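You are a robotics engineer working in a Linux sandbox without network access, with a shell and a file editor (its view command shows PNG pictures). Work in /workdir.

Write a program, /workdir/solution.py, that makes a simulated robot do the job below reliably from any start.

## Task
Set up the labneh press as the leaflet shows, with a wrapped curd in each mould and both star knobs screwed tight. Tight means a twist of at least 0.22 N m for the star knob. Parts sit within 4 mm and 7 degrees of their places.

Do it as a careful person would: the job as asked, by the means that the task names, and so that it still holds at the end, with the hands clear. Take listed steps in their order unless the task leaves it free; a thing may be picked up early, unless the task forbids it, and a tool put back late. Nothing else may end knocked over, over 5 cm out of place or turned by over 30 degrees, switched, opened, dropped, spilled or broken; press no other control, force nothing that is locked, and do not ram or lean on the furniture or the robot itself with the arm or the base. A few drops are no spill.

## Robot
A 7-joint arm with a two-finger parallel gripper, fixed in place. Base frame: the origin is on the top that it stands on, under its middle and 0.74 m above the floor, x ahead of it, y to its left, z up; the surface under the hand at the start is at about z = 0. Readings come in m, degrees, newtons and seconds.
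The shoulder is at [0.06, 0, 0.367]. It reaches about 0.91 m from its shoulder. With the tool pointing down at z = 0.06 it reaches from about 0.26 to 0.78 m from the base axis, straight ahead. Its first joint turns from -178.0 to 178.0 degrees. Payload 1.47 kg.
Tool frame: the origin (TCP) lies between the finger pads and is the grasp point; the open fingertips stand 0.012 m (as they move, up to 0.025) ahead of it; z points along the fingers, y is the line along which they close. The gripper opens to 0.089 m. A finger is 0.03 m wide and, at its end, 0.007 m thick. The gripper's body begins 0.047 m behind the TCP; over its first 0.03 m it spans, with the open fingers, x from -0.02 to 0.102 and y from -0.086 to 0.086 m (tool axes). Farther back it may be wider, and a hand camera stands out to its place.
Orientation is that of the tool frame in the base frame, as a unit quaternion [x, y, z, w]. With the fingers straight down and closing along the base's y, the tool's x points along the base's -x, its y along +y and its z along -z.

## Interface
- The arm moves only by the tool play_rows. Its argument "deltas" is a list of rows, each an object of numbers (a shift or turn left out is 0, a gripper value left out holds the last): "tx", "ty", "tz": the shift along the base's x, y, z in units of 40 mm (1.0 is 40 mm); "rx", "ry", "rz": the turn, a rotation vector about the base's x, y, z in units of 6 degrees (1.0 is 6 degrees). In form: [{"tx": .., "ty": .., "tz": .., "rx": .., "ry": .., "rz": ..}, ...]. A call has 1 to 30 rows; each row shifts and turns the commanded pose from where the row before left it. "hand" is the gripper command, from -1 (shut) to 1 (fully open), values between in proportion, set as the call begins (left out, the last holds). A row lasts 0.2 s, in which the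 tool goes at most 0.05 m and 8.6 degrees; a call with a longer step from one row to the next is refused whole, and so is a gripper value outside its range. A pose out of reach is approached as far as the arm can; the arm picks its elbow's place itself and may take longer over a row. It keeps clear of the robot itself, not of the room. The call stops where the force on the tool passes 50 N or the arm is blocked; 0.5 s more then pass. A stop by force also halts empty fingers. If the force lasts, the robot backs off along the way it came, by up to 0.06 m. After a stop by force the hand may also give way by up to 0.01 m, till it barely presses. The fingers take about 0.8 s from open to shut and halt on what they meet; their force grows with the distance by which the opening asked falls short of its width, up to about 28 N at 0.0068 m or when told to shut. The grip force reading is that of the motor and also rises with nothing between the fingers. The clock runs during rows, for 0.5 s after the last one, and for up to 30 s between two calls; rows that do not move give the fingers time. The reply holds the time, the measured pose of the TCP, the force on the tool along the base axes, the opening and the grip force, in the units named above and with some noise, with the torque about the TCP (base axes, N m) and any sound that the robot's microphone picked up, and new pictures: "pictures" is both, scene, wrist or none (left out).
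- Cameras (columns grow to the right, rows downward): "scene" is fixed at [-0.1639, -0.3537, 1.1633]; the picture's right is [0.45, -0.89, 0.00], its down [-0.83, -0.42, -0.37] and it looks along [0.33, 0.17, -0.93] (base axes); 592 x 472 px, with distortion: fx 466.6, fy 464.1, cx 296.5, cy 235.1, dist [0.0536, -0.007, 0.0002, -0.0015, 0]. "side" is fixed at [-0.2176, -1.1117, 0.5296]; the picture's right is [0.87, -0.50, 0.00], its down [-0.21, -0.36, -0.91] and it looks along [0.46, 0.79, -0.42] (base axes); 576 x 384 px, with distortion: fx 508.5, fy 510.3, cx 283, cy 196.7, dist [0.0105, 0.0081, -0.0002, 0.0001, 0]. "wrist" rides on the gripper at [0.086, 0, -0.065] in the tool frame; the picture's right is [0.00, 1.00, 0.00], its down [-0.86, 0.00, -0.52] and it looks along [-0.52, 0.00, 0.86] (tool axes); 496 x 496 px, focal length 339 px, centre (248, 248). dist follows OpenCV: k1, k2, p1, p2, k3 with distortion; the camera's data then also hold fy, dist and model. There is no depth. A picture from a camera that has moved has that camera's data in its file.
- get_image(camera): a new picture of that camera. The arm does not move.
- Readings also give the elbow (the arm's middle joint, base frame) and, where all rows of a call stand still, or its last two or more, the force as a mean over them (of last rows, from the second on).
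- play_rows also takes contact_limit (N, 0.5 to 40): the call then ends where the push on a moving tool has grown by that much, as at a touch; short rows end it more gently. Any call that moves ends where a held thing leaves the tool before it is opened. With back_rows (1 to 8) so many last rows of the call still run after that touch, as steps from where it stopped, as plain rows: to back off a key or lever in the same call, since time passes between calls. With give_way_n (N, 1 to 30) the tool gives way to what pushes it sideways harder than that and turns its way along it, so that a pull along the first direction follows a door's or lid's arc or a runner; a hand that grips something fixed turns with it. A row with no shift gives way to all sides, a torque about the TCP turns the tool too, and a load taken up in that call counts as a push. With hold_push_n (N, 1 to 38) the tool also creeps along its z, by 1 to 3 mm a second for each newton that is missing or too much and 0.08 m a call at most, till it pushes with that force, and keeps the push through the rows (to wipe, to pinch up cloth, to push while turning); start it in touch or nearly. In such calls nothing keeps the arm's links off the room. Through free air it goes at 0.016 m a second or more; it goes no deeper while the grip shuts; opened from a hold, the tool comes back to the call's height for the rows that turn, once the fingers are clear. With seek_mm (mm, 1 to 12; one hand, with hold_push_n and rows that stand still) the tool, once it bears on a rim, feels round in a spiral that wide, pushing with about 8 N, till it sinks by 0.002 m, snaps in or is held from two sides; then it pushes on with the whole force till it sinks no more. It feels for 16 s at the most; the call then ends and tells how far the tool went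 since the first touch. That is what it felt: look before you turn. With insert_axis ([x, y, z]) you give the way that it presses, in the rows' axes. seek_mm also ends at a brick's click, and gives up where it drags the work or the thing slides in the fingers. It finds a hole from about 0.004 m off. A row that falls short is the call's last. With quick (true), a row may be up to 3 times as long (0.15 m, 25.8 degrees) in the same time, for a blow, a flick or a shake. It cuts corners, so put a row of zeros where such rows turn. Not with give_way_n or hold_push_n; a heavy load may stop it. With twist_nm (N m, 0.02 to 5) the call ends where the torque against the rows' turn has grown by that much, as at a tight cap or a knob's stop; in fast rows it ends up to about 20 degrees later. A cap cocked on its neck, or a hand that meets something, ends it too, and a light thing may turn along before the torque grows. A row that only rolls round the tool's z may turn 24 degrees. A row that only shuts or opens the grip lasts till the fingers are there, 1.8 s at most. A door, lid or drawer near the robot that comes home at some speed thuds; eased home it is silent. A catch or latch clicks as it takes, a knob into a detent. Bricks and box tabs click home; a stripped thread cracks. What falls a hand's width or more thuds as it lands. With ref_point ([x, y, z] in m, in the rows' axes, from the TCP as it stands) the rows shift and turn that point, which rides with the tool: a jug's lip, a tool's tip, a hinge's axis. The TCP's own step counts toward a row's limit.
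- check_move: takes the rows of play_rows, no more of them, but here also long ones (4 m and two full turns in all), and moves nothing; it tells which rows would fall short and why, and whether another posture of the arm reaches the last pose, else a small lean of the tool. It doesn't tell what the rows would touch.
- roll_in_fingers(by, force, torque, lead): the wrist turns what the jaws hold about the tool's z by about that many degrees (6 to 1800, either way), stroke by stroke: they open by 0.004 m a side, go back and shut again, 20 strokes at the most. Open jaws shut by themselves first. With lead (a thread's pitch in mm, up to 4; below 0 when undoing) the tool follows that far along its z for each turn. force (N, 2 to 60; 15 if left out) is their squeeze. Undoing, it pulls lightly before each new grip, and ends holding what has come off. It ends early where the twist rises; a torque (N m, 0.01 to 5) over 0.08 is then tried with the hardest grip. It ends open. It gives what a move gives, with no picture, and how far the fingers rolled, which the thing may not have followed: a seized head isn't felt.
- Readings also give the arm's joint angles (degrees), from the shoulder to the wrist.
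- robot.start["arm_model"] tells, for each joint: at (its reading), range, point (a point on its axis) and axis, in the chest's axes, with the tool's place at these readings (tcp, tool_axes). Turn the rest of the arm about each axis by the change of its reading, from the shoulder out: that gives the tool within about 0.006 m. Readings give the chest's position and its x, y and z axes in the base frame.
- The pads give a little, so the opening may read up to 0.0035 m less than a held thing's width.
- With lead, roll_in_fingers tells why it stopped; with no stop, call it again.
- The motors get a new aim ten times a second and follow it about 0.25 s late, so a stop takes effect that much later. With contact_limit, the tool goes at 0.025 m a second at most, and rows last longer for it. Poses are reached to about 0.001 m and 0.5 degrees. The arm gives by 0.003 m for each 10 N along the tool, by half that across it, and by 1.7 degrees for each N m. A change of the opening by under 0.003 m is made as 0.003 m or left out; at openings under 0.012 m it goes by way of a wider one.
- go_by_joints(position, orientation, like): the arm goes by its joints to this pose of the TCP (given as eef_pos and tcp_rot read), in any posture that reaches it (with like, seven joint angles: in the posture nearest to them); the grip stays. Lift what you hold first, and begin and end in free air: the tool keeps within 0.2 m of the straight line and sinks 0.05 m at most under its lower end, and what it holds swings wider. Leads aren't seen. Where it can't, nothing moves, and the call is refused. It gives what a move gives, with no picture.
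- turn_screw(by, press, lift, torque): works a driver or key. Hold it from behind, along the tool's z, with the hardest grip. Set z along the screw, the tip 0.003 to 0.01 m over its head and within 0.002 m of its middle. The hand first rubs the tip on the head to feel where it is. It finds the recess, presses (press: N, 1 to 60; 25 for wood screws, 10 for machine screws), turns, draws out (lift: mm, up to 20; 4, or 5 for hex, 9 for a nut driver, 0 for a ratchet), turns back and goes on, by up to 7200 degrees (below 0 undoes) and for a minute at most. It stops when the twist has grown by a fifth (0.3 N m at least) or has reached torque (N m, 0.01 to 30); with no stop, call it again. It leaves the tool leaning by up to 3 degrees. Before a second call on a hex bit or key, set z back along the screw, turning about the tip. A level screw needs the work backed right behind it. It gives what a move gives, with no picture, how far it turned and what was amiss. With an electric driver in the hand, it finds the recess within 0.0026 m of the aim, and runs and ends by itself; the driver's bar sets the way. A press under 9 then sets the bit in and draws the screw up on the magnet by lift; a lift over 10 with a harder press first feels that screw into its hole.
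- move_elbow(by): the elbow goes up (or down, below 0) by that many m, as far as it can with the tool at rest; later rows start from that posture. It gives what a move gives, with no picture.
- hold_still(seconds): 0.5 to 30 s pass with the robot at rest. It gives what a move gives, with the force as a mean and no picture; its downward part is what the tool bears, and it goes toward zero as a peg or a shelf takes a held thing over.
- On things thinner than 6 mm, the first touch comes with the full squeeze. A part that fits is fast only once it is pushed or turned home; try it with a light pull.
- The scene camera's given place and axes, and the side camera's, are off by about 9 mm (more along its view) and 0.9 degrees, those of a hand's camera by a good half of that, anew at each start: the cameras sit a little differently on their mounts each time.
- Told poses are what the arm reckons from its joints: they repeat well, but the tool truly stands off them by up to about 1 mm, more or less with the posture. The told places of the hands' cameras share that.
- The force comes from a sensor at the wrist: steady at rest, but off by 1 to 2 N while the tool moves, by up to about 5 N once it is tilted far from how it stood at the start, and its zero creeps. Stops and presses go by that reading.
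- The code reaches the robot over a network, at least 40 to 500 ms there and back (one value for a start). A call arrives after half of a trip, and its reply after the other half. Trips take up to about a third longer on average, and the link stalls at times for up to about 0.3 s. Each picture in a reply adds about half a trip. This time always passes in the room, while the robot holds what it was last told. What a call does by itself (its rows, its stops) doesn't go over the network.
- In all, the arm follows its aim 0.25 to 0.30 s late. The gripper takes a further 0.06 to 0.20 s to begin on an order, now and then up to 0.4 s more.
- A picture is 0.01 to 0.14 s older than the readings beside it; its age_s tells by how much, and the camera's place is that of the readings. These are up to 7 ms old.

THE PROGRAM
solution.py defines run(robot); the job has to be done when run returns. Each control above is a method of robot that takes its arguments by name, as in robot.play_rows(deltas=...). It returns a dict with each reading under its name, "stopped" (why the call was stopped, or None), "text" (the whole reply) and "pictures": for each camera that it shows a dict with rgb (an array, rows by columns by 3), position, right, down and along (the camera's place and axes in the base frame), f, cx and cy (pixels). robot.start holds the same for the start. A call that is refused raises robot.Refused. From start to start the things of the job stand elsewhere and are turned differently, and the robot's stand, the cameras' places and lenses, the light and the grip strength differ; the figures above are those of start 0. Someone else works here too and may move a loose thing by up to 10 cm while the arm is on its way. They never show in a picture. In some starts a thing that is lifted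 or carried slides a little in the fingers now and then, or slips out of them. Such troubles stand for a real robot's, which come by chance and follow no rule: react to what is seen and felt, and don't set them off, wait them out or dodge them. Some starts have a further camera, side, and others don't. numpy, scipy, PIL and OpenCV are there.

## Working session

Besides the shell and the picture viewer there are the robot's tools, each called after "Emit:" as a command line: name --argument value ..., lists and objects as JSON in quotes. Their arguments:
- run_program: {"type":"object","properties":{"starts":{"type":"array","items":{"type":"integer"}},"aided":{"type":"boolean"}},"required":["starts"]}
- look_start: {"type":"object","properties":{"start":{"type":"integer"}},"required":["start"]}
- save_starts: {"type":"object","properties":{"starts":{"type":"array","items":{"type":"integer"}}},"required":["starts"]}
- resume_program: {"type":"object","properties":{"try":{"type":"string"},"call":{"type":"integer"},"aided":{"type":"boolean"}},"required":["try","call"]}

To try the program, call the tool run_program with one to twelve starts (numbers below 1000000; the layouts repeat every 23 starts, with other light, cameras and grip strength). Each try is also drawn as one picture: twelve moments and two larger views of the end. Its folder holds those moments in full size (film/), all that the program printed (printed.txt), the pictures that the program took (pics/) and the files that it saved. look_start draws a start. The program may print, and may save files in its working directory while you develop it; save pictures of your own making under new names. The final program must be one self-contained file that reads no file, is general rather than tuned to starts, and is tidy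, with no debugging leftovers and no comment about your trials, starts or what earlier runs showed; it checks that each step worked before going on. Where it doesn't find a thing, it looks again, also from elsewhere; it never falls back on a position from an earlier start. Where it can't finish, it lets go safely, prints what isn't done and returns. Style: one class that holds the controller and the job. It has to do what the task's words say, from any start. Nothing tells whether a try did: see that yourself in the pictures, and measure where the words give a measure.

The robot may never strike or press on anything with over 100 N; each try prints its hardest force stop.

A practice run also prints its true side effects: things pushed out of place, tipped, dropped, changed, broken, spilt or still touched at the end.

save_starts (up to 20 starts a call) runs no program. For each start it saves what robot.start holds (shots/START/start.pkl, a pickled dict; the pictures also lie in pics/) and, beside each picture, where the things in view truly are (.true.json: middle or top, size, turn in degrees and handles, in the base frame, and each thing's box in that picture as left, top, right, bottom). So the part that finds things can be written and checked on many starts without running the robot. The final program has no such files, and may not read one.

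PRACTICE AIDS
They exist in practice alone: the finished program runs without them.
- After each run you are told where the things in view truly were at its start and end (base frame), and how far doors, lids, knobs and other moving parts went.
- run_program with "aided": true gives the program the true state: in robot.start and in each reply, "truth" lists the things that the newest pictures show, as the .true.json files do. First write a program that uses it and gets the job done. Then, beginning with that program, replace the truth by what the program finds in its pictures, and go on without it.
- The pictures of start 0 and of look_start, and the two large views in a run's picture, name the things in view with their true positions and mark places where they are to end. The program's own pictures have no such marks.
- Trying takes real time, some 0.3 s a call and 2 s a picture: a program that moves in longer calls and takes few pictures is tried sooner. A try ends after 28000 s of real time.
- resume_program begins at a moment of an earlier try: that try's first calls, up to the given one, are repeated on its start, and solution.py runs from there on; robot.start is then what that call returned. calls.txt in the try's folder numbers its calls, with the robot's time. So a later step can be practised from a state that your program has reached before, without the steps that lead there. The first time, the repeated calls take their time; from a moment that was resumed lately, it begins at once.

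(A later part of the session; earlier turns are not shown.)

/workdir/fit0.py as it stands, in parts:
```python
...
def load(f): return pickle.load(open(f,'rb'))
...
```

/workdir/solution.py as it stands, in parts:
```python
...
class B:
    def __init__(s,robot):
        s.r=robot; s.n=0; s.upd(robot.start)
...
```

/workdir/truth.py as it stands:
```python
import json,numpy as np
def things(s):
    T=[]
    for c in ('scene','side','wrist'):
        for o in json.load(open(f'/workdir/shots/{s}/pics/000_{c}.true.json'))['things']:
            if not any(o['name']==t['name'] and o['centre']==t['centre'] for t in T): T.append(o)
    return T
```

View /tmp/m.png

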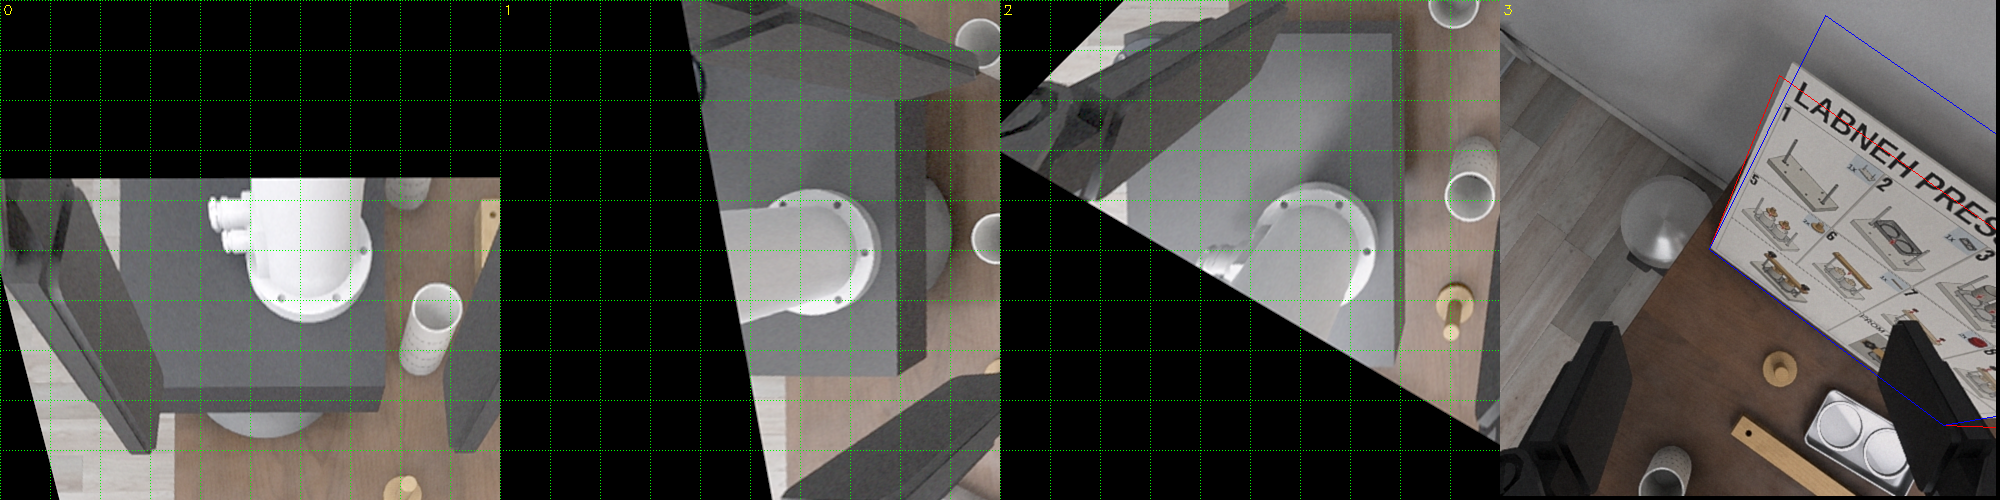

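```bash
cd /workdir
cat > p1_geo.py <<'E'
"""Sets up the labneh press in the leaflet's order: tray, moulds, curds, plungers, bar, collars, star knobs.

Things are found in the wrist camera's pictures by colour and measured by fitting their known
outlines to the edges there. Poses are 4 x 4 matrices in the base frame, in metres and degrees;
a thing's own frame has its origin in the middle of its underside.
"""
from functools import lru_cache
from itertools import product
from types import SimpleNamespace

import cv2
import numpy as np
from scipy.ndimage import map_coordinates
from scipy.spatial import ConvexHull
from scipy.spatial.transform import Rotation


def frame(place=(0, 0, 0), turn=(0, 0, 0)):
    """The pose with this origin and this rotation vector."""
    pose = np.eye(4)
    pose[:3, :3] = Rotation.from_rotvec(np.array(turn, float), degrees=True).as_matrix()
    pose[:3, 3] = place
    return pose


def shifted(pose, shift):
    return frame(shift) @ pose


def apply(pose, points):
    return np.asarray(points) @ pose[:3, :3].T + pose[:3, 3]


def turn_between(first, second):
    return Rotation.from_matrix(second[:3, :3] @ first[:3, :3].T).as_rotvec(degrees=True)


def distance(first, second):
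    return np.linalg.norm(first[:3, 3] - second[:3, 3])


def yaw_of(pose):
    return np.degrees(np.arctan2(pose[1, 0] - pose[0, 1], pose[0, 0] + pose[1, 1]))


def tilt_of(pose):
    return np.degrees(np.arccos(np.clip(pose[2, 2], -1, 1)))


def wrap(angle, period=360):
    return (angle + period / 2) % period - period / 2


def ring(radius, z, x=0.0, y=0.0, count=40):
    angles = np.arange(count) * 2 * np.pi / count
    return np.c_[x + radius * np.cos(angles), y + radius * np.sin(angles), np.full(count, z)]


def oblong(length, width, z, corner=0.0003):
    points = ring(corner, z, count=16) @ frame(turn=(0, 0, 11.25))[:3, :3].T
    points[:, :2] += np.sign(points[:, :2]) * [length / 2 - corner, width / 2 - corner]
    return points


def block(xs, ys, zs):
    return np.array(list(product(xs, ys, zs)), float)


def solid(*layers):
    """The convex body round these points: its corners and its faces (normal, offset)."""
    corners = np.concatenate(layers)
    faces = ConvexHull(corners).equations
    return SimpleNamespace(corners=corners, faces=faces[np.unique(faces.round(5), axis=0, return_index=True)[1]])


def rounded(radius, low, high, bevel, x=0.0, y=0.0, count=40):
    """A cylinder with bevelled edges."""
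    layers = ((radius - bevel, low), (radius, low + bevel), (radius, high - bevel), (radius - bevel, high))
    return solid(*(ring(r, z, x, y, count) for r, z in layers))


def skin(body, step):
    """Points about a step apart all over a convex body."""
    low, high = body.corners.min(0), body.corners.max(0)
    points = block(*(np.linspace(a, b, int((b - a) / step) + 2) for a, b in zip(low, high)))
    for _ in range(3):
        beyond = points @ body.faces[:, :3].T + body.faces[:, 3]
        depth = beyond.max(1)
        points = points - body.faces[beyond.argmax(1), :3] * np.maximum(depth, 0)[:, None]
    return points[depth > -0.5 * step]


def shape(colours, solids, rims=(), period=None):
    """A kind of thing. Rims are sharp edges on its top; period is the turn that leaves it the same."""
    corners = np.concatenate([body.corners for body in solids])
    return SimpleNamespace(colours=colours, solids=solids, rims=rims, period=period, corners=corners,
                           height=corners[:, 2].max(), radius=np.hypot(*corners[:, :2].T).max(),
                           skin=np.concatenate([skin(body, 0.008 + np.ptp(corners) / 50) for body in solids]))


HIDDEN, WOOD, DARK, LIGHT, TAN, RED = range(6)

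SLAB_TOP = 0.024
ROD_X, ROD_TOP = 0.1, 0.145
SEAT_X, TRAY_FLOOR, MOULD_FLOOR = 0.037, 0.002, 0.003
TRAY_WALL_Y = 0.0418

SHAPES = {
    "base": shape((LIGHT,), [
        solid(oblong(0.247, 0.127, 0, 0.002), oblong(0.25, 0.13, 0.0015, 0.003),
              oblong(0.25, 0.13, SLAB_TOP - 0.0015, 0.003), oblong(0.247, 0.127, SLAB_TOP, 0.002)),
        *(rounded(0.004, SLAB_TOP, ROD_TOP, 0.001, x, count=16) for x in (-ROD_X, ROD_X))], period=180),
    "tray": shape((LIGHT, DARK), [solid(oblong(0.156, 0.081, 0, 0.007), oblong(0.16, 0.085, 0.003, 0.009),
                                        oblong(0.16, 0.085, 0.0197, 0.009))], period=180),
    "mould": shape((LIGHT, DARK), [rounded(0.029, 0, 0.056, 0.0002)], [ring(0.027, 0.056)]),
    "curd": shape((LIGHT,), [rounded(0.0242, 0, 0.04, 0.0025)]),
    "plunger": shape((TAN,), [rounded(0.025, 0, 0.008, 0.0007), rounded(0.01, 0.0075, 0.034, 0.0006, count=24)]),
    "bar": shape((TAN,), [solid(block((-0.12, 0.12), (-0.015, 0.015), (0, 0.018)))],
                 [ring(0.0047, 0.018, x, count=20) for x in (-ROD_X, ROD_X)], period=180),
    "collar": shape((RED,), [rounded(0.011, 0, 0.01, 0.0003)], [ring(0.0045, 0.01, count=24)]),
    "knob": shape((DARK,), [rounded(0.0148, 0.006, 0.022, 0.0002), rounded(0.009, 0, 0.008, 0.0002, count=16),
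                            *(rounded(0.0055, 0.007, 0.021, 0.001, x, y, 16) for x, y, _ in ring(0.0125, 0, count=6))],
                  [ring(0.0064, 0.022, count=24), ring(0.0042, 0.022, count=24)], period=60),
    "slate": shape((DARK,), [solid(oblong(0.15, 0.085, 0, 0.002), oblong(0.15, 0.085, 0.008, 0.002))], period=180),
    "leaflet": shape((LIGHT, DARK), [solid(block((-0.21, 0.21), (-0.0965, 0.0965), (0,)),
                                           block((-0.21, 0.21), (0.05,), (0.265,)))], period=360),
}
COUNTS = dict(base=1, leaflet=1, tray=1, bar=1, slate=1, mould=2, curd=2, plunger=2, collar=2, knob=2)

STAND = [solid(block((-0.13, 0.14), (-0.125, 0.225), (0.068, 0.1))), rounded(0.105, 0, 0.07, 0.001, count=16),
         rounded(0.06, 0.1, 0.43, 0.001, 0.06, count=16)]
CAMERA = frame((0.086, 0, -0.0645), (0, -31.1, 0)) @ frame(turn=(0, 0, 90))
DOWN = frame(turn=(180, 0, 0))
OPEN = 0.089


def tip_lead(gap):
    """How far the fingertips, which swing on links, stand ahead of the TCP at this opening."""
    return np.sqrt(0.055 ** 2 - (gap / 2 - 0.009) ** 2) - 0.0295


@lru_cache(maxsize=None)
def hand_model(gap_mm):
    """The fingers as bodies, and points all over the hand with the room each needs, in the tool frame."""
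    half, tip = gap_mm / 2000, tip_lead(gap_mm / 1000)
    width = (-0.015, 0.015)
    pieces = [block(width, (half, half + 0.0072), (tip - 0.018, tip)),
              block(width, (half, half + 0.011), (tip - 0.04, tip - 0.018)),
              np.r_[block((-0.017, 0.017), (half, half + 0.016), (tip - 0.04, tip - 0.052)),
                    block((-0.018, 0.018), (half / 2, 0.06 + 0.58 * half), (-0.06, -0.1))]]
    fingers = [solid(piece * [1, side, 1]) for piece in pieces for side in (1, -1)]
    parts = [(skin(finger, 0.007), 0.0) for finger in fingers]
    parts += [(skin(solid(block((-0.02, 0.102), (-0.024, 0.024), (-0.047, -0.095))), 0.011), 0.004),
              (skin(rounded(0.043, -0.29, -0.077, 0.001, count=12), 0.016), 0.008)]
    return SimpleNamespace(fingers=fingers, points=np.concatenate([points for points, _ in parts]),
                           room=np.concatenate([np.full(len(points), room) for points, room in parts]))


E
cat > p2_see.py <<'E'
    # ------------------------------------------------------------------ pictures

    def digest(self, picture, place, gap):
        """A wrist picture with the tool's pose, its edges and a colour class for each pixel."""
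        tool = np.eye(4)
        axes = Rotation.from_matrix(np.c_[picture["right"], picture["down"], picture["along"]]).as_matrix()
        tool[:3, :3], tool[:3, 3] = axes @ CAMERA[:3, :3].T, place
        image = cv2.GaussianBlur(picture["rgb"].astype(np.float32), (0, 0), 0.7)
        view = SimpleNamespace(tool=tool, gap=gap, image=image, focal=picture["f"],
                               centre=np.array([picture["cx"], picture["cy"]]) - 0.5)
        logs = np.log(cv2.GaussianBlur(image, (0, 0), 0.7) + 4)
        tone = np.dstack([logs[..., 0] - logs[..., 1], logs[..., 1] - logs[..., 2], logs.mean(2)])
        red, yellow = tone[..., 0], tone[..., 1]
        brown = (red > 0.14) & (red < 0.5) & (yellow > 0.03) & (yellow < red + 0.06)
        if brown.mean() > 0.04:
            self.wood_tone = np.median(tone[brown], axis=0)
        red, yellow, light = np.moveaxis(tone - self.wood_tone, 2, 0)
        view.classes = np.select([red - yellow > 0.2, (yellow - red > 0.11) & (yellow > 0), red > -0.14, light > 0.28],
                                 [RED, TAN, WOOD, LIGHT], DARK).astype(np.uint8)
        bodies = [apply(tool, finger.corners) for finger in hand_model(round(gap * 1000)).fingers]
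        hidden = np.zeros_like(view.classes)
        for corners in bodies + [STAND[0].corners]:
            self.paint(hidden, view, corners)
        view.classes[cv2.dilate(hidden, np.ones((7, 7), np.uint8)) > 0] = HIDDEN
        across, down = (cv2.Sobel(image, cv2.CV_32F, dx, 1 - dx) / 8 for dx in (1, 0))
        tensor = np.dstack([(across * across).sum(2), (across * down).sum(2), (down * down).sum(2)])
        view.tensor = cv2.GaussianBlur(tensor, (0, 0), 1.0)
        return view

    def project(self, view, points):
        camera = view.tool @ self.mount
        local = (points - camera[:3, 3]) @ camera[:3, :3]
        return local[..., :2] / np.maximum(local[..., 2:], 0.01) * view.focal + view.centre

    def paint(self, mask, view, corners):
        """Marks the part of the picture that a convex body covers."""
        pixels = np.clip(self.project(view, corners), -5000, 5000).astype(np.int32)
        cv2.fillConvexPoly(mask, cv2.convexHull(pixels), 1)

    @staticmethod
    def classes_at(view, pixels):
        pixels = np.clip(pixels, -9, 9999).astype(np.float32)
        return cv2.remap(view.classes, pixels[..., 0], pixels[..., 1], cv2.INTER_NEAREST, borderValue=HIDDEN)

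    # ------------------------------------------------------------------ outlines

    def outline(self, thing, pose, view, others=()):
        """Visible points of a thing's silhouette and rims, in its own frame, with their normals in the picture."""
        form = SHAPES[thing.kind]
        eye = (view.tool @ self.mount)[:3, 3]
        loops = [body.corners[cv2.convexHull(self.project(view, apply(pose, body.corners)).astype(np.float32),
                                             returnPoints=False)[:, 0]] for body in form.solids]
        if (eye - apply(pose, (0, 0, form.height))) @ pose[:3, 2] > 0:
            loops += form.rims
        points, normals, owners = [], [], []
        for index, loop in enumerate(loops):
            loop = np.r_[loop, loop[:1]]
            pixels = self.project(view, apply(pose, loop))
            steps = np.diff(pixels, axis=0)
            run = np.r_[0, np.cumsum(np.linalg.norm(steps, axis=1) + 1e-9)]
            marks = np.linspace(0, run[-1], int(np.clip(run[-1] / 3, 12, 260)), endpoint=False) + 0.01
            legs = np.searchsorted(run, marks).clip(1, len(steps)) - 1
            points.append(np.stack([np.interp(marks, run, loop[:, k]) for k in range(3)], 1))
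            normals.append(steps[legs, ::-1] * [1, -1] / np.diff(run)[legs, None])
            owners.append(np.full(len(marks), index))
        points, normals, owners = map(np.concatenate, (points, normals, owners))
        world = apply(pose, points)
        seen = self.classes_at(view, self.project(view, world)[None])[0] != HIDDEN
        for index, body in enumerate(form.solids):
            seen &= (owners == index) | ~self.blocks(body, pose, world, eye)
        for other in others:
            for body in SHAPES[other.kind].solids:
                seen &= ~self.blocks(body, other.pose, world, eye)
        return points[seen], normals[seen], seen.mean()

    @staticmethod
    def blocks(body, pose, points, eye):
        """Which of the points a convex body hides from the eye."""
        back = np.linalg.inv(pose)
        near = apply(back, points) @ body.faces[:, :3].T + body.faces[:, 3] + 0.0002
        far = apply(back, eye) @ body.faces[:, :3].T + body.faces[:, 3]
        crossing = near / np.where(abs(near - far) < 1e-9, 1e-9, near - far)
        enter = np.where(far < near, crossing, 0).max(1).clip(0)
        leave = np.where(far > near, crossing, 1).min(1).clip(max=1)
        return enter < leave

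    @staticmethod
    def nudged(pose, pivot, axes, step):
        """The pose shifted and turned about a pivot by a step given along these axes."""
        return frame(pivot + axes @ step[:3], axes @ step[3:]) @ shifted(pose, -pivot)

    def sweep(self, thing, pose, views, ranges, axes=np.eye(3), others=()):
        """Of all the poses on a grid of steps round this one, the one whose outline lies best on edges."""
        steps = np.array(list(product(*ranges)), float)
        pivot = apply(pose, (0, 0, SHAPES[thing.kind].height / 2))
        turns = Rotation.from_rotvec(steps[:, 3:] @ axes.T, degrees=True).as_matrix()
        scores = np.zeros(len(steps))
        for view in views:
            points, normals, _ = self.outline(thing, pose, view, others)
            if len(points) < 10:
                continue
            every = len(points) // 150 + 1
            arms, (nx, ny) = apply(pose, points[::every]) - pivot, normals[::every].T
            moved = arms @ turns.transpose(0, 2, 1) + (pivot + steps[:, :3] @ axes.T)[:, None]
            pixels = np.clip(self.project(view, moved), -9, 9999).astype(np.float32)
            tensor = cv2.remap(view.tensor, pixels[..., 0], pixels[..., 1], cv2.INTER_LINEAR)
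            strength = np.sqrt((tensor * np.c_[nx * nx, 2 * nx * ny, ny * ny]).sum(2).clip(0))
            scores += (strength / (strength + 10)).sum(1)
        size = (abs(steps) / (abs(steps).max(0) + 1e-9)).max(1)
        return self.nudged(pose, pivot, axes, steps[np.argmax(scores * (1 - 0.04 * size) - 1e-6 * size)])

    @staticmethod
    def find_edges(view, pixels, normals, reach):
        """How far along each normal the nearest clear edge lies, and whether there is one."""
        offsets = np.arange(-reach - 1, reach + 1.01, 0.5)
        lines = pixels[:, None] + offsets[:, None] * normals[:, None]
        colours = np.dstack([map_coordinates(view.image[..., k], [lines[..., 1], lines[..., 0]], order=1,
                                             mode="nearest") for k in range(3)])
        slope = np.linalg.norm(colours[:, 2:] - colours[:, :-2], axis=2)
        before, at, after = slope[:, :-2], slope[:, 1:-1], slope[:, 2:]
        offsets = offsets[2:-2]
        merit = np.where((at >= before) & (at > after) & (at > 6), at / (1 + (offsets / reach) ** 2), 0)
        best = np.arange(len(pixels)), merit.argmax(1)
        bend = np.minimum(before[best] - 2 * at[best] + after[best], -1e-6)
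        return offsets[best[1]] + 0.25 * (before[best] - after[best]) / bend, merit[best] > 0

    def fit(self, thing, pose, views, spread, axes=np.eye(3), others=(), reaches=(4, 3, 2, 2), calibrate=False):
        """Draws a thing's outline onto the edges. Returns the pose and the share of the outline that lies on one.

        spread says how far the pose may be off, along and about the axes. With calibrate, the
        camera's place on the hand is fitted as well.
        """
        spread = np.r_[spread, np.array([0.006] * 3 + [0.8] * 3) * calibrate] + 1e-8
        total, support = np.zeros(12), 0.0
        for reach in reaches:
            pivot = apply(pose, (0, 0, SHAPES[thing.kind].height / 2))
            slopes, errors, count = [], [], 0
            for view in views:
                points, normals, _ = self.outline(thing, pose, view, others)
                if len(points) < 10:
                    continue
                count += len(points)
                world, camera = apply(pose, points), view.tool @ self.mount
                offsets, found = self.find_edges(view, self.project(view, world), normals, reach)
                local = (world - camera[:3, 3]) @ camera[:3, :3]
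                pull = np.c_[normals, -(normals * local[:, :2]).sum(1) / local[:, 2]] * view.focal / local[:, 2:]
                push = pull @ camera[:3, :3].T
                slopes.append(np.c_[push @ axes, np.radians(np.cross(world - pivot, push) @ axes),
                                    -pull, -np.radians(np.cross(local, pull))][found])
                errors.append(offsets[found])
            if sum(map(len, errors)) < 10:
                return pose, 0.0
            slopes, errors = np.concatenate(slopes) * spread, np.concatenate(errors)
            step = np.zeros(12)
            for scale in (reach, reach / 2, reach / 4, reach / 4):
                weighted = slopes.T * 0.3 / (1 + ((errors - slopes @ step) / scale) ** 2)
                step = np.linalg.solve(weighted @ slopes + np.eye(12), weighted @ errors - total)
            support = np.sum(abs(errors - slopes @ step) < 1.0) / count
            total += step
            step = step * spread
            pose = self.nudged(pose, pivot, axes, step[:6])
            self.mount = self.mount @ frame(step[6:9], step[9:])
        return pose, support

    def colour_match(self, thing, pose, views):
        """The share of the thing's silhouette that has its colour, and how much of that colour lies round it."""
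        form, inside, around = SHAPES[thing.kind], [], []
        for view in views:
            mask = np.zeros_like(view.classes)
            for body in form.solids:
                self.paint(mask, view, apply(pose, body.corners))
            band = cv2.dilate(mask, np.ones((11, 11), np.uint8)) - cv2.dilate(mask, np.ones((5, 5), np.uint8))
            for pixels, region in ((inside, mask), (around, band)):
                pixels.append(np.isin(view.classes[(region > 0) & (view.classes != HIDDEN)], form.colours))
        return tuple(np.concatenate(pixels).sum() / (sum(map(len, pixels)) + 1) for pixels in (inside, around))

    # ------------------------------------------------------------------ finding things

    def top_map(self, views, z, cell, middle, span):
        """For each cell of a level grid, how many views see each colour class there."""
        ticks = np.arange(-span, span, cell)
        xs, ys = np.meshgrid(middle[0] + ticks, middle[1] + ticks)
        grid = np.dstack([xs, ys, np.full_like(xs, z)])
        votes = np.zeros((*xs.shape, 6), np.float32)
        for view in views:
            votes += np.eye(6, dtype=np.float32)[self.classes_at(view, self.project(view, grid))]
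        votes[..., HIDDEN] = 0
        return grid, votes / np.maximum(votes.sum(2, keepdims=True), 1)

    def find_table(self, views):
        """The corners of the wooden top."""
        grid, votes = self.top_map(views, 0, 0.005, (0.3, 0), 0.95)
        wood = cv2.morphologyEx((votes[..., WOOD] > 0.3).astype(np.uint8), cv2.MORPH_OPEN, np.ones((5, 5), np.uint8))
        _, labels, stats, _ = cv2.connectedComponentsWithStats(wood)
        points = grid[labels == 1 + stats[1:, cv2.CC_STAT_AREA].argmax()][:, :2].astype(np.float32)
        self.table = cv2.approxPolyDP(cv2.convexHull(points), 0.012, True)[:, 0]

    def inset(self, place):
        """How far a place lies within the table's edge."""
        return cv2.pointPolygonTest(self.table, (float(place[0]), float(place[1])), True)

    def blobs(self, kind, views, middle, span):
        """Poses at which a patch of the kind's colour and size stands out from what lies round it."""
        form = SHAPES[kind]
        body = form.solids[0]
        cell = float(np.clip(form.radius / 14, 0.002, 0.008))
        z = 0 if kind == "leaflet" else body.corners[:, 2].mean()
        grid, votes = self.top_map(views, z, cell, middle, span)
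        colour, known = votes[..., list(form.colours)].sum(2), votes.sum(2)
        half, rim = int(form.radius / cell) + 8, 9
        yaws = np.arange(0, 180, 6) if form.radius > 0.05 else [0]
        scores = []
        for yaw in yaws:
            inner = np.zeros((2 * half + 1,) * 2, np.float32)
            corners = apply(frame(turn=(0, 0, yaw)), body.corners)[:, :2] / cell + half
            cv2.fillConvexPoly(inner, cv2.convexHull(corners.round().astype(np.int32)), 1)
            outer = cv2.dilate(inner, cv2.getStructuringElement(cv2.MORPH_ELLIPSE, (rim + 4,) * 2))
            outer -= cv2.dilate(inner, np.ones((3, 3), np.uint8))
            shares = [cv2.filter2D(colour, -1, k) / np.maximum(cv2.filter2D(known, -1, k), 0.6 * k.sum())
                      for k in (inner, outer)]
            scores.append(shares[0] - shares[1])
        score, turn = np.max(scores, axis=0), np.argmax(scores, axis=0)
        peaks = np.argwhere((score > 0.25) & (score >= cv2.dilate(score, np.ones((half,) * 2, np.uint8))))
        peaks = sorted(map(tuple, peaks), key=lambda peak: -score[peak])
        margin = -0.03 if kind == "leaflet" else 0.005
        return [frame((*grid[peak][:2], 0), (0, 0, yaws[turn[peak]])) for peak in peaks
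                if self.inset(grid[peak]) > margin][:8]

    def measure(self, thing, pose, views, slack=0.008, others=()):
        """Measures a thing that stands level near this pose. Returns the pose and a quality from 0 to 1."""
        form = SHAPES[thing.kind]
        views = [view for view in views if self.outline(thing, pose, view, others)[2] > 0.2]
        if not views:
            return pose, 0.0
        if thing.kind == "leaflet":
            pose = pose @ frame(turn=(0, 0, 180 * (pose[:2, 1] @ pose[:2, 3] < 0)))
        shifts = np.linspace(-slack, slack, 17)
        yaws = np.arange(-4, 4.1, 1) if form.radius > 0.05 else [0]
        pose = self.sweep(thing, pose, views, (shifts, shifts, [0], [0], [0], yaws), others=others)
        if thing.kind == "knob":
            pose = self.turn_lobes(thing, pose, views)
        pose, support = self.fit(thing, pose, views, (0.005, 0.005, 0, 0, 0, 5 * bool(form.period)), others=others)
        return pose, support * self.colour_match(thing, pose, views)[0]

    def turn_lobes(self, thing, pose, views):
        """The knob turned about its axis till its lobes cover what is dark."""
        poses = [pose @ frame(turn=(0, 0, yaw)) for yaw in range(-30, 30, 5)]
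        return max(poses, key=lambda turned: self.colour_match(thing, turned, views)[0])

    def detect(self, kinds, views, middle=(0.3, 0), span=0.9):
        """Things of these kinds that the views show standing on the table, the surest first."""
        found = []
        for kind in kinds:
            for pose in self.blobs(kind, views, middle, span):
                thing = SimpleNamespace(kind=kind, placed=False)
                thing.pose, thing.quality = self.measure(thing, pose, views, 0.024 if kind == "leaflet" else 0.008)
                found.append(thing)
        return sorted(found, key=lambda thing: -thing.quality)

E
cat > t_see.py <<'E'
import sys,time,pickle
from truth import things
src=open('p1_geo.py').read()+"class V:\n    def __init__(s):\n        s.mount=CAMERA.copy();s.wood_tone=np.array([.26,.23,4.5])\n"+open('p2_see.py').read()
exec(src)
np.set_printoptions(precision=4,suppress=True,linewidth=150)
def views(v,files):
    P=[pickle.load(open(f,'rb')) for f in files];return [v.digest(p,p['tcp'],p['gap']) for p in P]
PAL=np.array([[0,0,0],[40,70,120],[90,90,90],[230,230,230],[0,200,255],[0,0,255]],np.uint8)
if __name__=='__main__':
  for s in map(int,sys.argv[1:]):
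    v=V();t0=time.time();W=views(v,[f'runs/008_start{s}/s{k}.pkl' for k in range(9)]);v.find_table(W)
    T=things(s)
    b=v.detect(['base'],W)[0];b.pose,q=v.fit(b,b.pose,W,(.005,.005,0,0,0,3),calibrate=True,reaches=(6,4,3,2,2))
    print('start',s,'cal',q,(np.linalg.inv(CAMERA)@v.mount)[:3,3]*1000,turn_between(CAMERA,v.mount))
    F=v.detect(list(COUNTS),W)
    for k in COUNTS:
        out=[]
        for f in F:
            if f.kind!=k:continue
            e=min([(np.linalg.norm(f.pose[:2,3]-o['centre'][:2])*1000,wrap(yaw_of(f.pose)-o['yaw'],SHAPES[k].period or 1)) for o in T if k in o['name']]+[(999,0)])
            out.append('%.2f(%.0f%s)'%(f.quality,e[0],',%.0fd'%e[1] if SHAPES[k].period and e[0]<30 else ''))
        print('  ',k,*out[:5],end=';')
    print(round(time.time()-t0))
E
python3 t_see.py 0 1 3 9 11 12 14 21
```

```text
start 0 cal 0.9034013605442177 [-3.7471 -4.3433 -7.3483] [-0.4602 -0.6624  0.0103]
   base 0.86(2,-0d) 0.47(773) 0.42(638) 0.11(471);   leaflet 0.32(3,2d) 0.06(393) 0.06(707);   tray 0.71(2,-0d) 0.66(552) 0.59(291) 0.44(541) 0.40(176);   bar 0.57(2,0d) 0.04(268);   slate 0.85(999) 0.74(999) 0.15(999);   mould 0.79(1) 0.31(453) 0.25(575) 0.12(626) 0.12(333);   curd 0.78(4) 0.69(2) 0.42(280) 0.30(391) 0.26(149);   plunger 0.73(2) 0.67(2) 0.21(205) 0.17(94) 0.12(180);   collar 0.88(2) 0.85(3) 0.05(351);   knob 0.42(4,28d) 0.39(5,-17d) 0.23(482) 0.17(127) 0.00(627);9
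start 1 cal 0.5517241379310345 [ 4.7581 -0.8866  4.0215] [ 0.3975 -0.4101  0.0906]
   base 0.47(712) 0.42(4,-1d) 0.13(298);   leaflet 0.51(6,2d) 0.11(672) 0.06(712);   tray 0.65(479) 0.63(436) 0.55(4,0d) 0.50(350) 0.38(374);   bar 0.64(7,0d);   slate 0.80(999) 0.24(999) 0.14(999) 0.09(999);   mould 0.85(6) 0.60(6) 0.28(594) 0.16(332) 0.15(335);   curd 0.45(525) 0.39(4) 0.38(7) 0.34(253) 0.34(182);   plunger 0.59(5) 0.58(4) 0.19(95) 0.17(292) 0.16(240);   collar 0.49(4) 0.45(4) 0.12(447) 0.12(447);   knob 0.46(6,29d) 0.46(5,27d) 0.22(370) 0.20(223) 0.12(308);8
start 3 cal 0.5482673267326733 [ 6.0881 10.6745 -2.2492] [1.003  1.3825 0.3541]
   base 0.51(3,1d) 0.33(730) 0.17(559) 0.04(290) 0.04(329);   leaflet 0.64(999) 0.27(999);   tray 0.59(3,0d) 0.50(295) 0.49(446) 0.37(257) 0.29(330);   bar 0.94(8,1d) 0.10(341) 0.07(232) 0.05(230);   slate 0.33(999) 0.09(999);   mould 0.81(7) 0.77(7) 0.55(3) 0.24(339) 0.13(518);   curd 0.68(3) 0.36(689) 0.35(415) 0.30(513) 0.26(478);   plunger 0.66(7) 0.48(6) 0.32(309) 0.24(165) 0.22(188);   collar 0.50(2) 0.43(3);   knob 0.38(4,-28d) 0.28(414) 0.25(109) 0.19(5,-3d) 0.19(552);9
start 9 cal 0.8978494623655914 [-1.189  -1.3617 -5.1413] [ 0.0298 -0.0442 -0.3174]
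   base 0.82(2,1d) 0.08(257);   leaflet 0.67(999) 0.18(999) 0.11(999) 0.05(999) 0.05(999);   tray 0.81(4,-0d) 0.56(422) 0.47(278) 0.38(375) 0.28(266);   bar 0.92(7,0d) 0.09(248);   slate 0.78(3,0d) 0.15(555) 0.13(377);   mould 0.75(5) 0.74(5) 0.33(225) 0.26(396) 0.20(426);   curd 0.74(3) 0.67(2) 0.65(391) 0.53(403) 0.42(485);   plunger 0.77(4) 0.66(6) 0.38(176) 0.30(93) 0.27(90);   collar 0.89(2) 0.89(2);   knob 0.42(4,28d) 0.39(139) 0.37(1,-21d) 0.22(364) 0.18(609);8
start 11 cal 0.6106442577030813 [-1.6989 -0.5325 -4.1017] [ 0.3214 -0.2306  0.0089]
   base 0.68(2,-0d) 0.49(534) 0.47(379) 0.03(299) 0.02(309);   leaflet 0.43(999) 0.08(999);   tray 0.74(2,-0d) 0.59(384) 0.58(390) 0.40(391) 0.39(301);   bar 0.70(3,-0d) 0.08(145);   slate 0.65(999) 0.18(999);   mould 0.87(2) 0.78(4) 0.29(215) 0.15(470) 0.15(430);   curd 0.46(1) 0.42(431) 0.41(2) 0.40(382) 0.36(228);   plunger 0.79(3) 0.73(4) 0.23(155) 0.21(134) 0.14(144);   collar 0.58(2) 0.45(2) 0.21(818) 0.21(818);   knob 0.50(2,-25d) 0.41(2,-29d) 0.22(906) 0.22(905) 0.21(906);9
start 12 cal 0.924 [ 1.0539 -0.4622  9.5625] [ 0.2885  0.2331 -0.2518]
   base 0.88(2,0d) 0.36(837) 0.24(711) 0.08(288) 0.08(256);   leaflet 0.64(999) 0.05(999);   tray 0.65(4,-1d) 0.59(651) 0.59(550) 0.44(397) 0.39(302);   bar 0.56(1,-0d) 0.06(215);   slate 0.47(2,2d) 0.17(522) 0.08(517) 0.07(528) 0.07(504);   mould 0.80(0) 0.75(1) 0.33(511) 0.31(719) 0.22(603);   curd 0.63(3) 0.63(3) 0.37(3) 0.27(107) 0.25(185);   plunger 0.74(1) 0.74(1) 0.18(204) 0.17(211) 0.16(214);   collar 0.89(2) 0.85(2) 0.08(599) 0.07(599);   knob 0.42(3,29d) 0.41(2,26d) 0.24(519) 0.13(146) 0.11(854);9
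start 14 cal 0.9449685534591195 [ 2.7136 -0.4291  0.0104] [-0.044   0.0956  0.2922]
   base 0.93(2,-0d) 0.52(314) 0.07(279) 0.05(284) 0.04(290);   leaflet 0.48(2,0d) 0.16(300) 0.06(518) 0.03(743) 0.01(459);   tray 0.72(1,-0d) 0.64(361) 0.45(398) 0.39(457) 0.36(297);   bar 0.89(2,-0d);   slate 0.70(2,0d) 0.05(311);   mould 0.76(2) 0.75(3) 0.20(455) 0.14(692) 0.11(662);   curd 0.77(2) 0.48(1) 0.46(519) 0.43(186) 0.31(329);   plunger 0.75(3) 0.72(2) 0.21(67) 0.19(196) 0.14(118);   collar 0.79(1) 0.63(1) 0.18(712);   knob 0.37(1,-28d) 0.33(2,27d) 0.25(724) 0.23(92) 0.09(637);9
start 21 cal 0.8106151990349819 [ 4.9661  0.8944 -1.1432] [ 0.5299  0.5607 -0.1389]
   base 0.81(11,-1d) 0.46(841) 0.17(615) 0.04(351) 0.04(342);   leaflet 0.71(999) 0.08(999) 0.05(999) 0.03(999) 0.02(999);   tray 0.63(11,-0d) 0.55(190) 0.40(225) 0.39(336) 0.37(391);   bar 0.36(6,-1d) 0.07(167);   slate 0.81(13,0d) 0.14(567) 0.11(562);   mould 0.53(9) 0.35(430) 0.31(466) 0.23(600) 0.18(761);   curd 0.73(13) 0.49(337) 0.36(426) 0.33(10) 0.32(288);   plunger 0.50(9) 0.28(8) 0.21(77) 0.18(96) 0.15(100);   collar 0.85(13) 0.41(12);   knob 0.35(15,-24d) 0.32(454) 0.25(433) 0.19(78) 0.17(158);8
```

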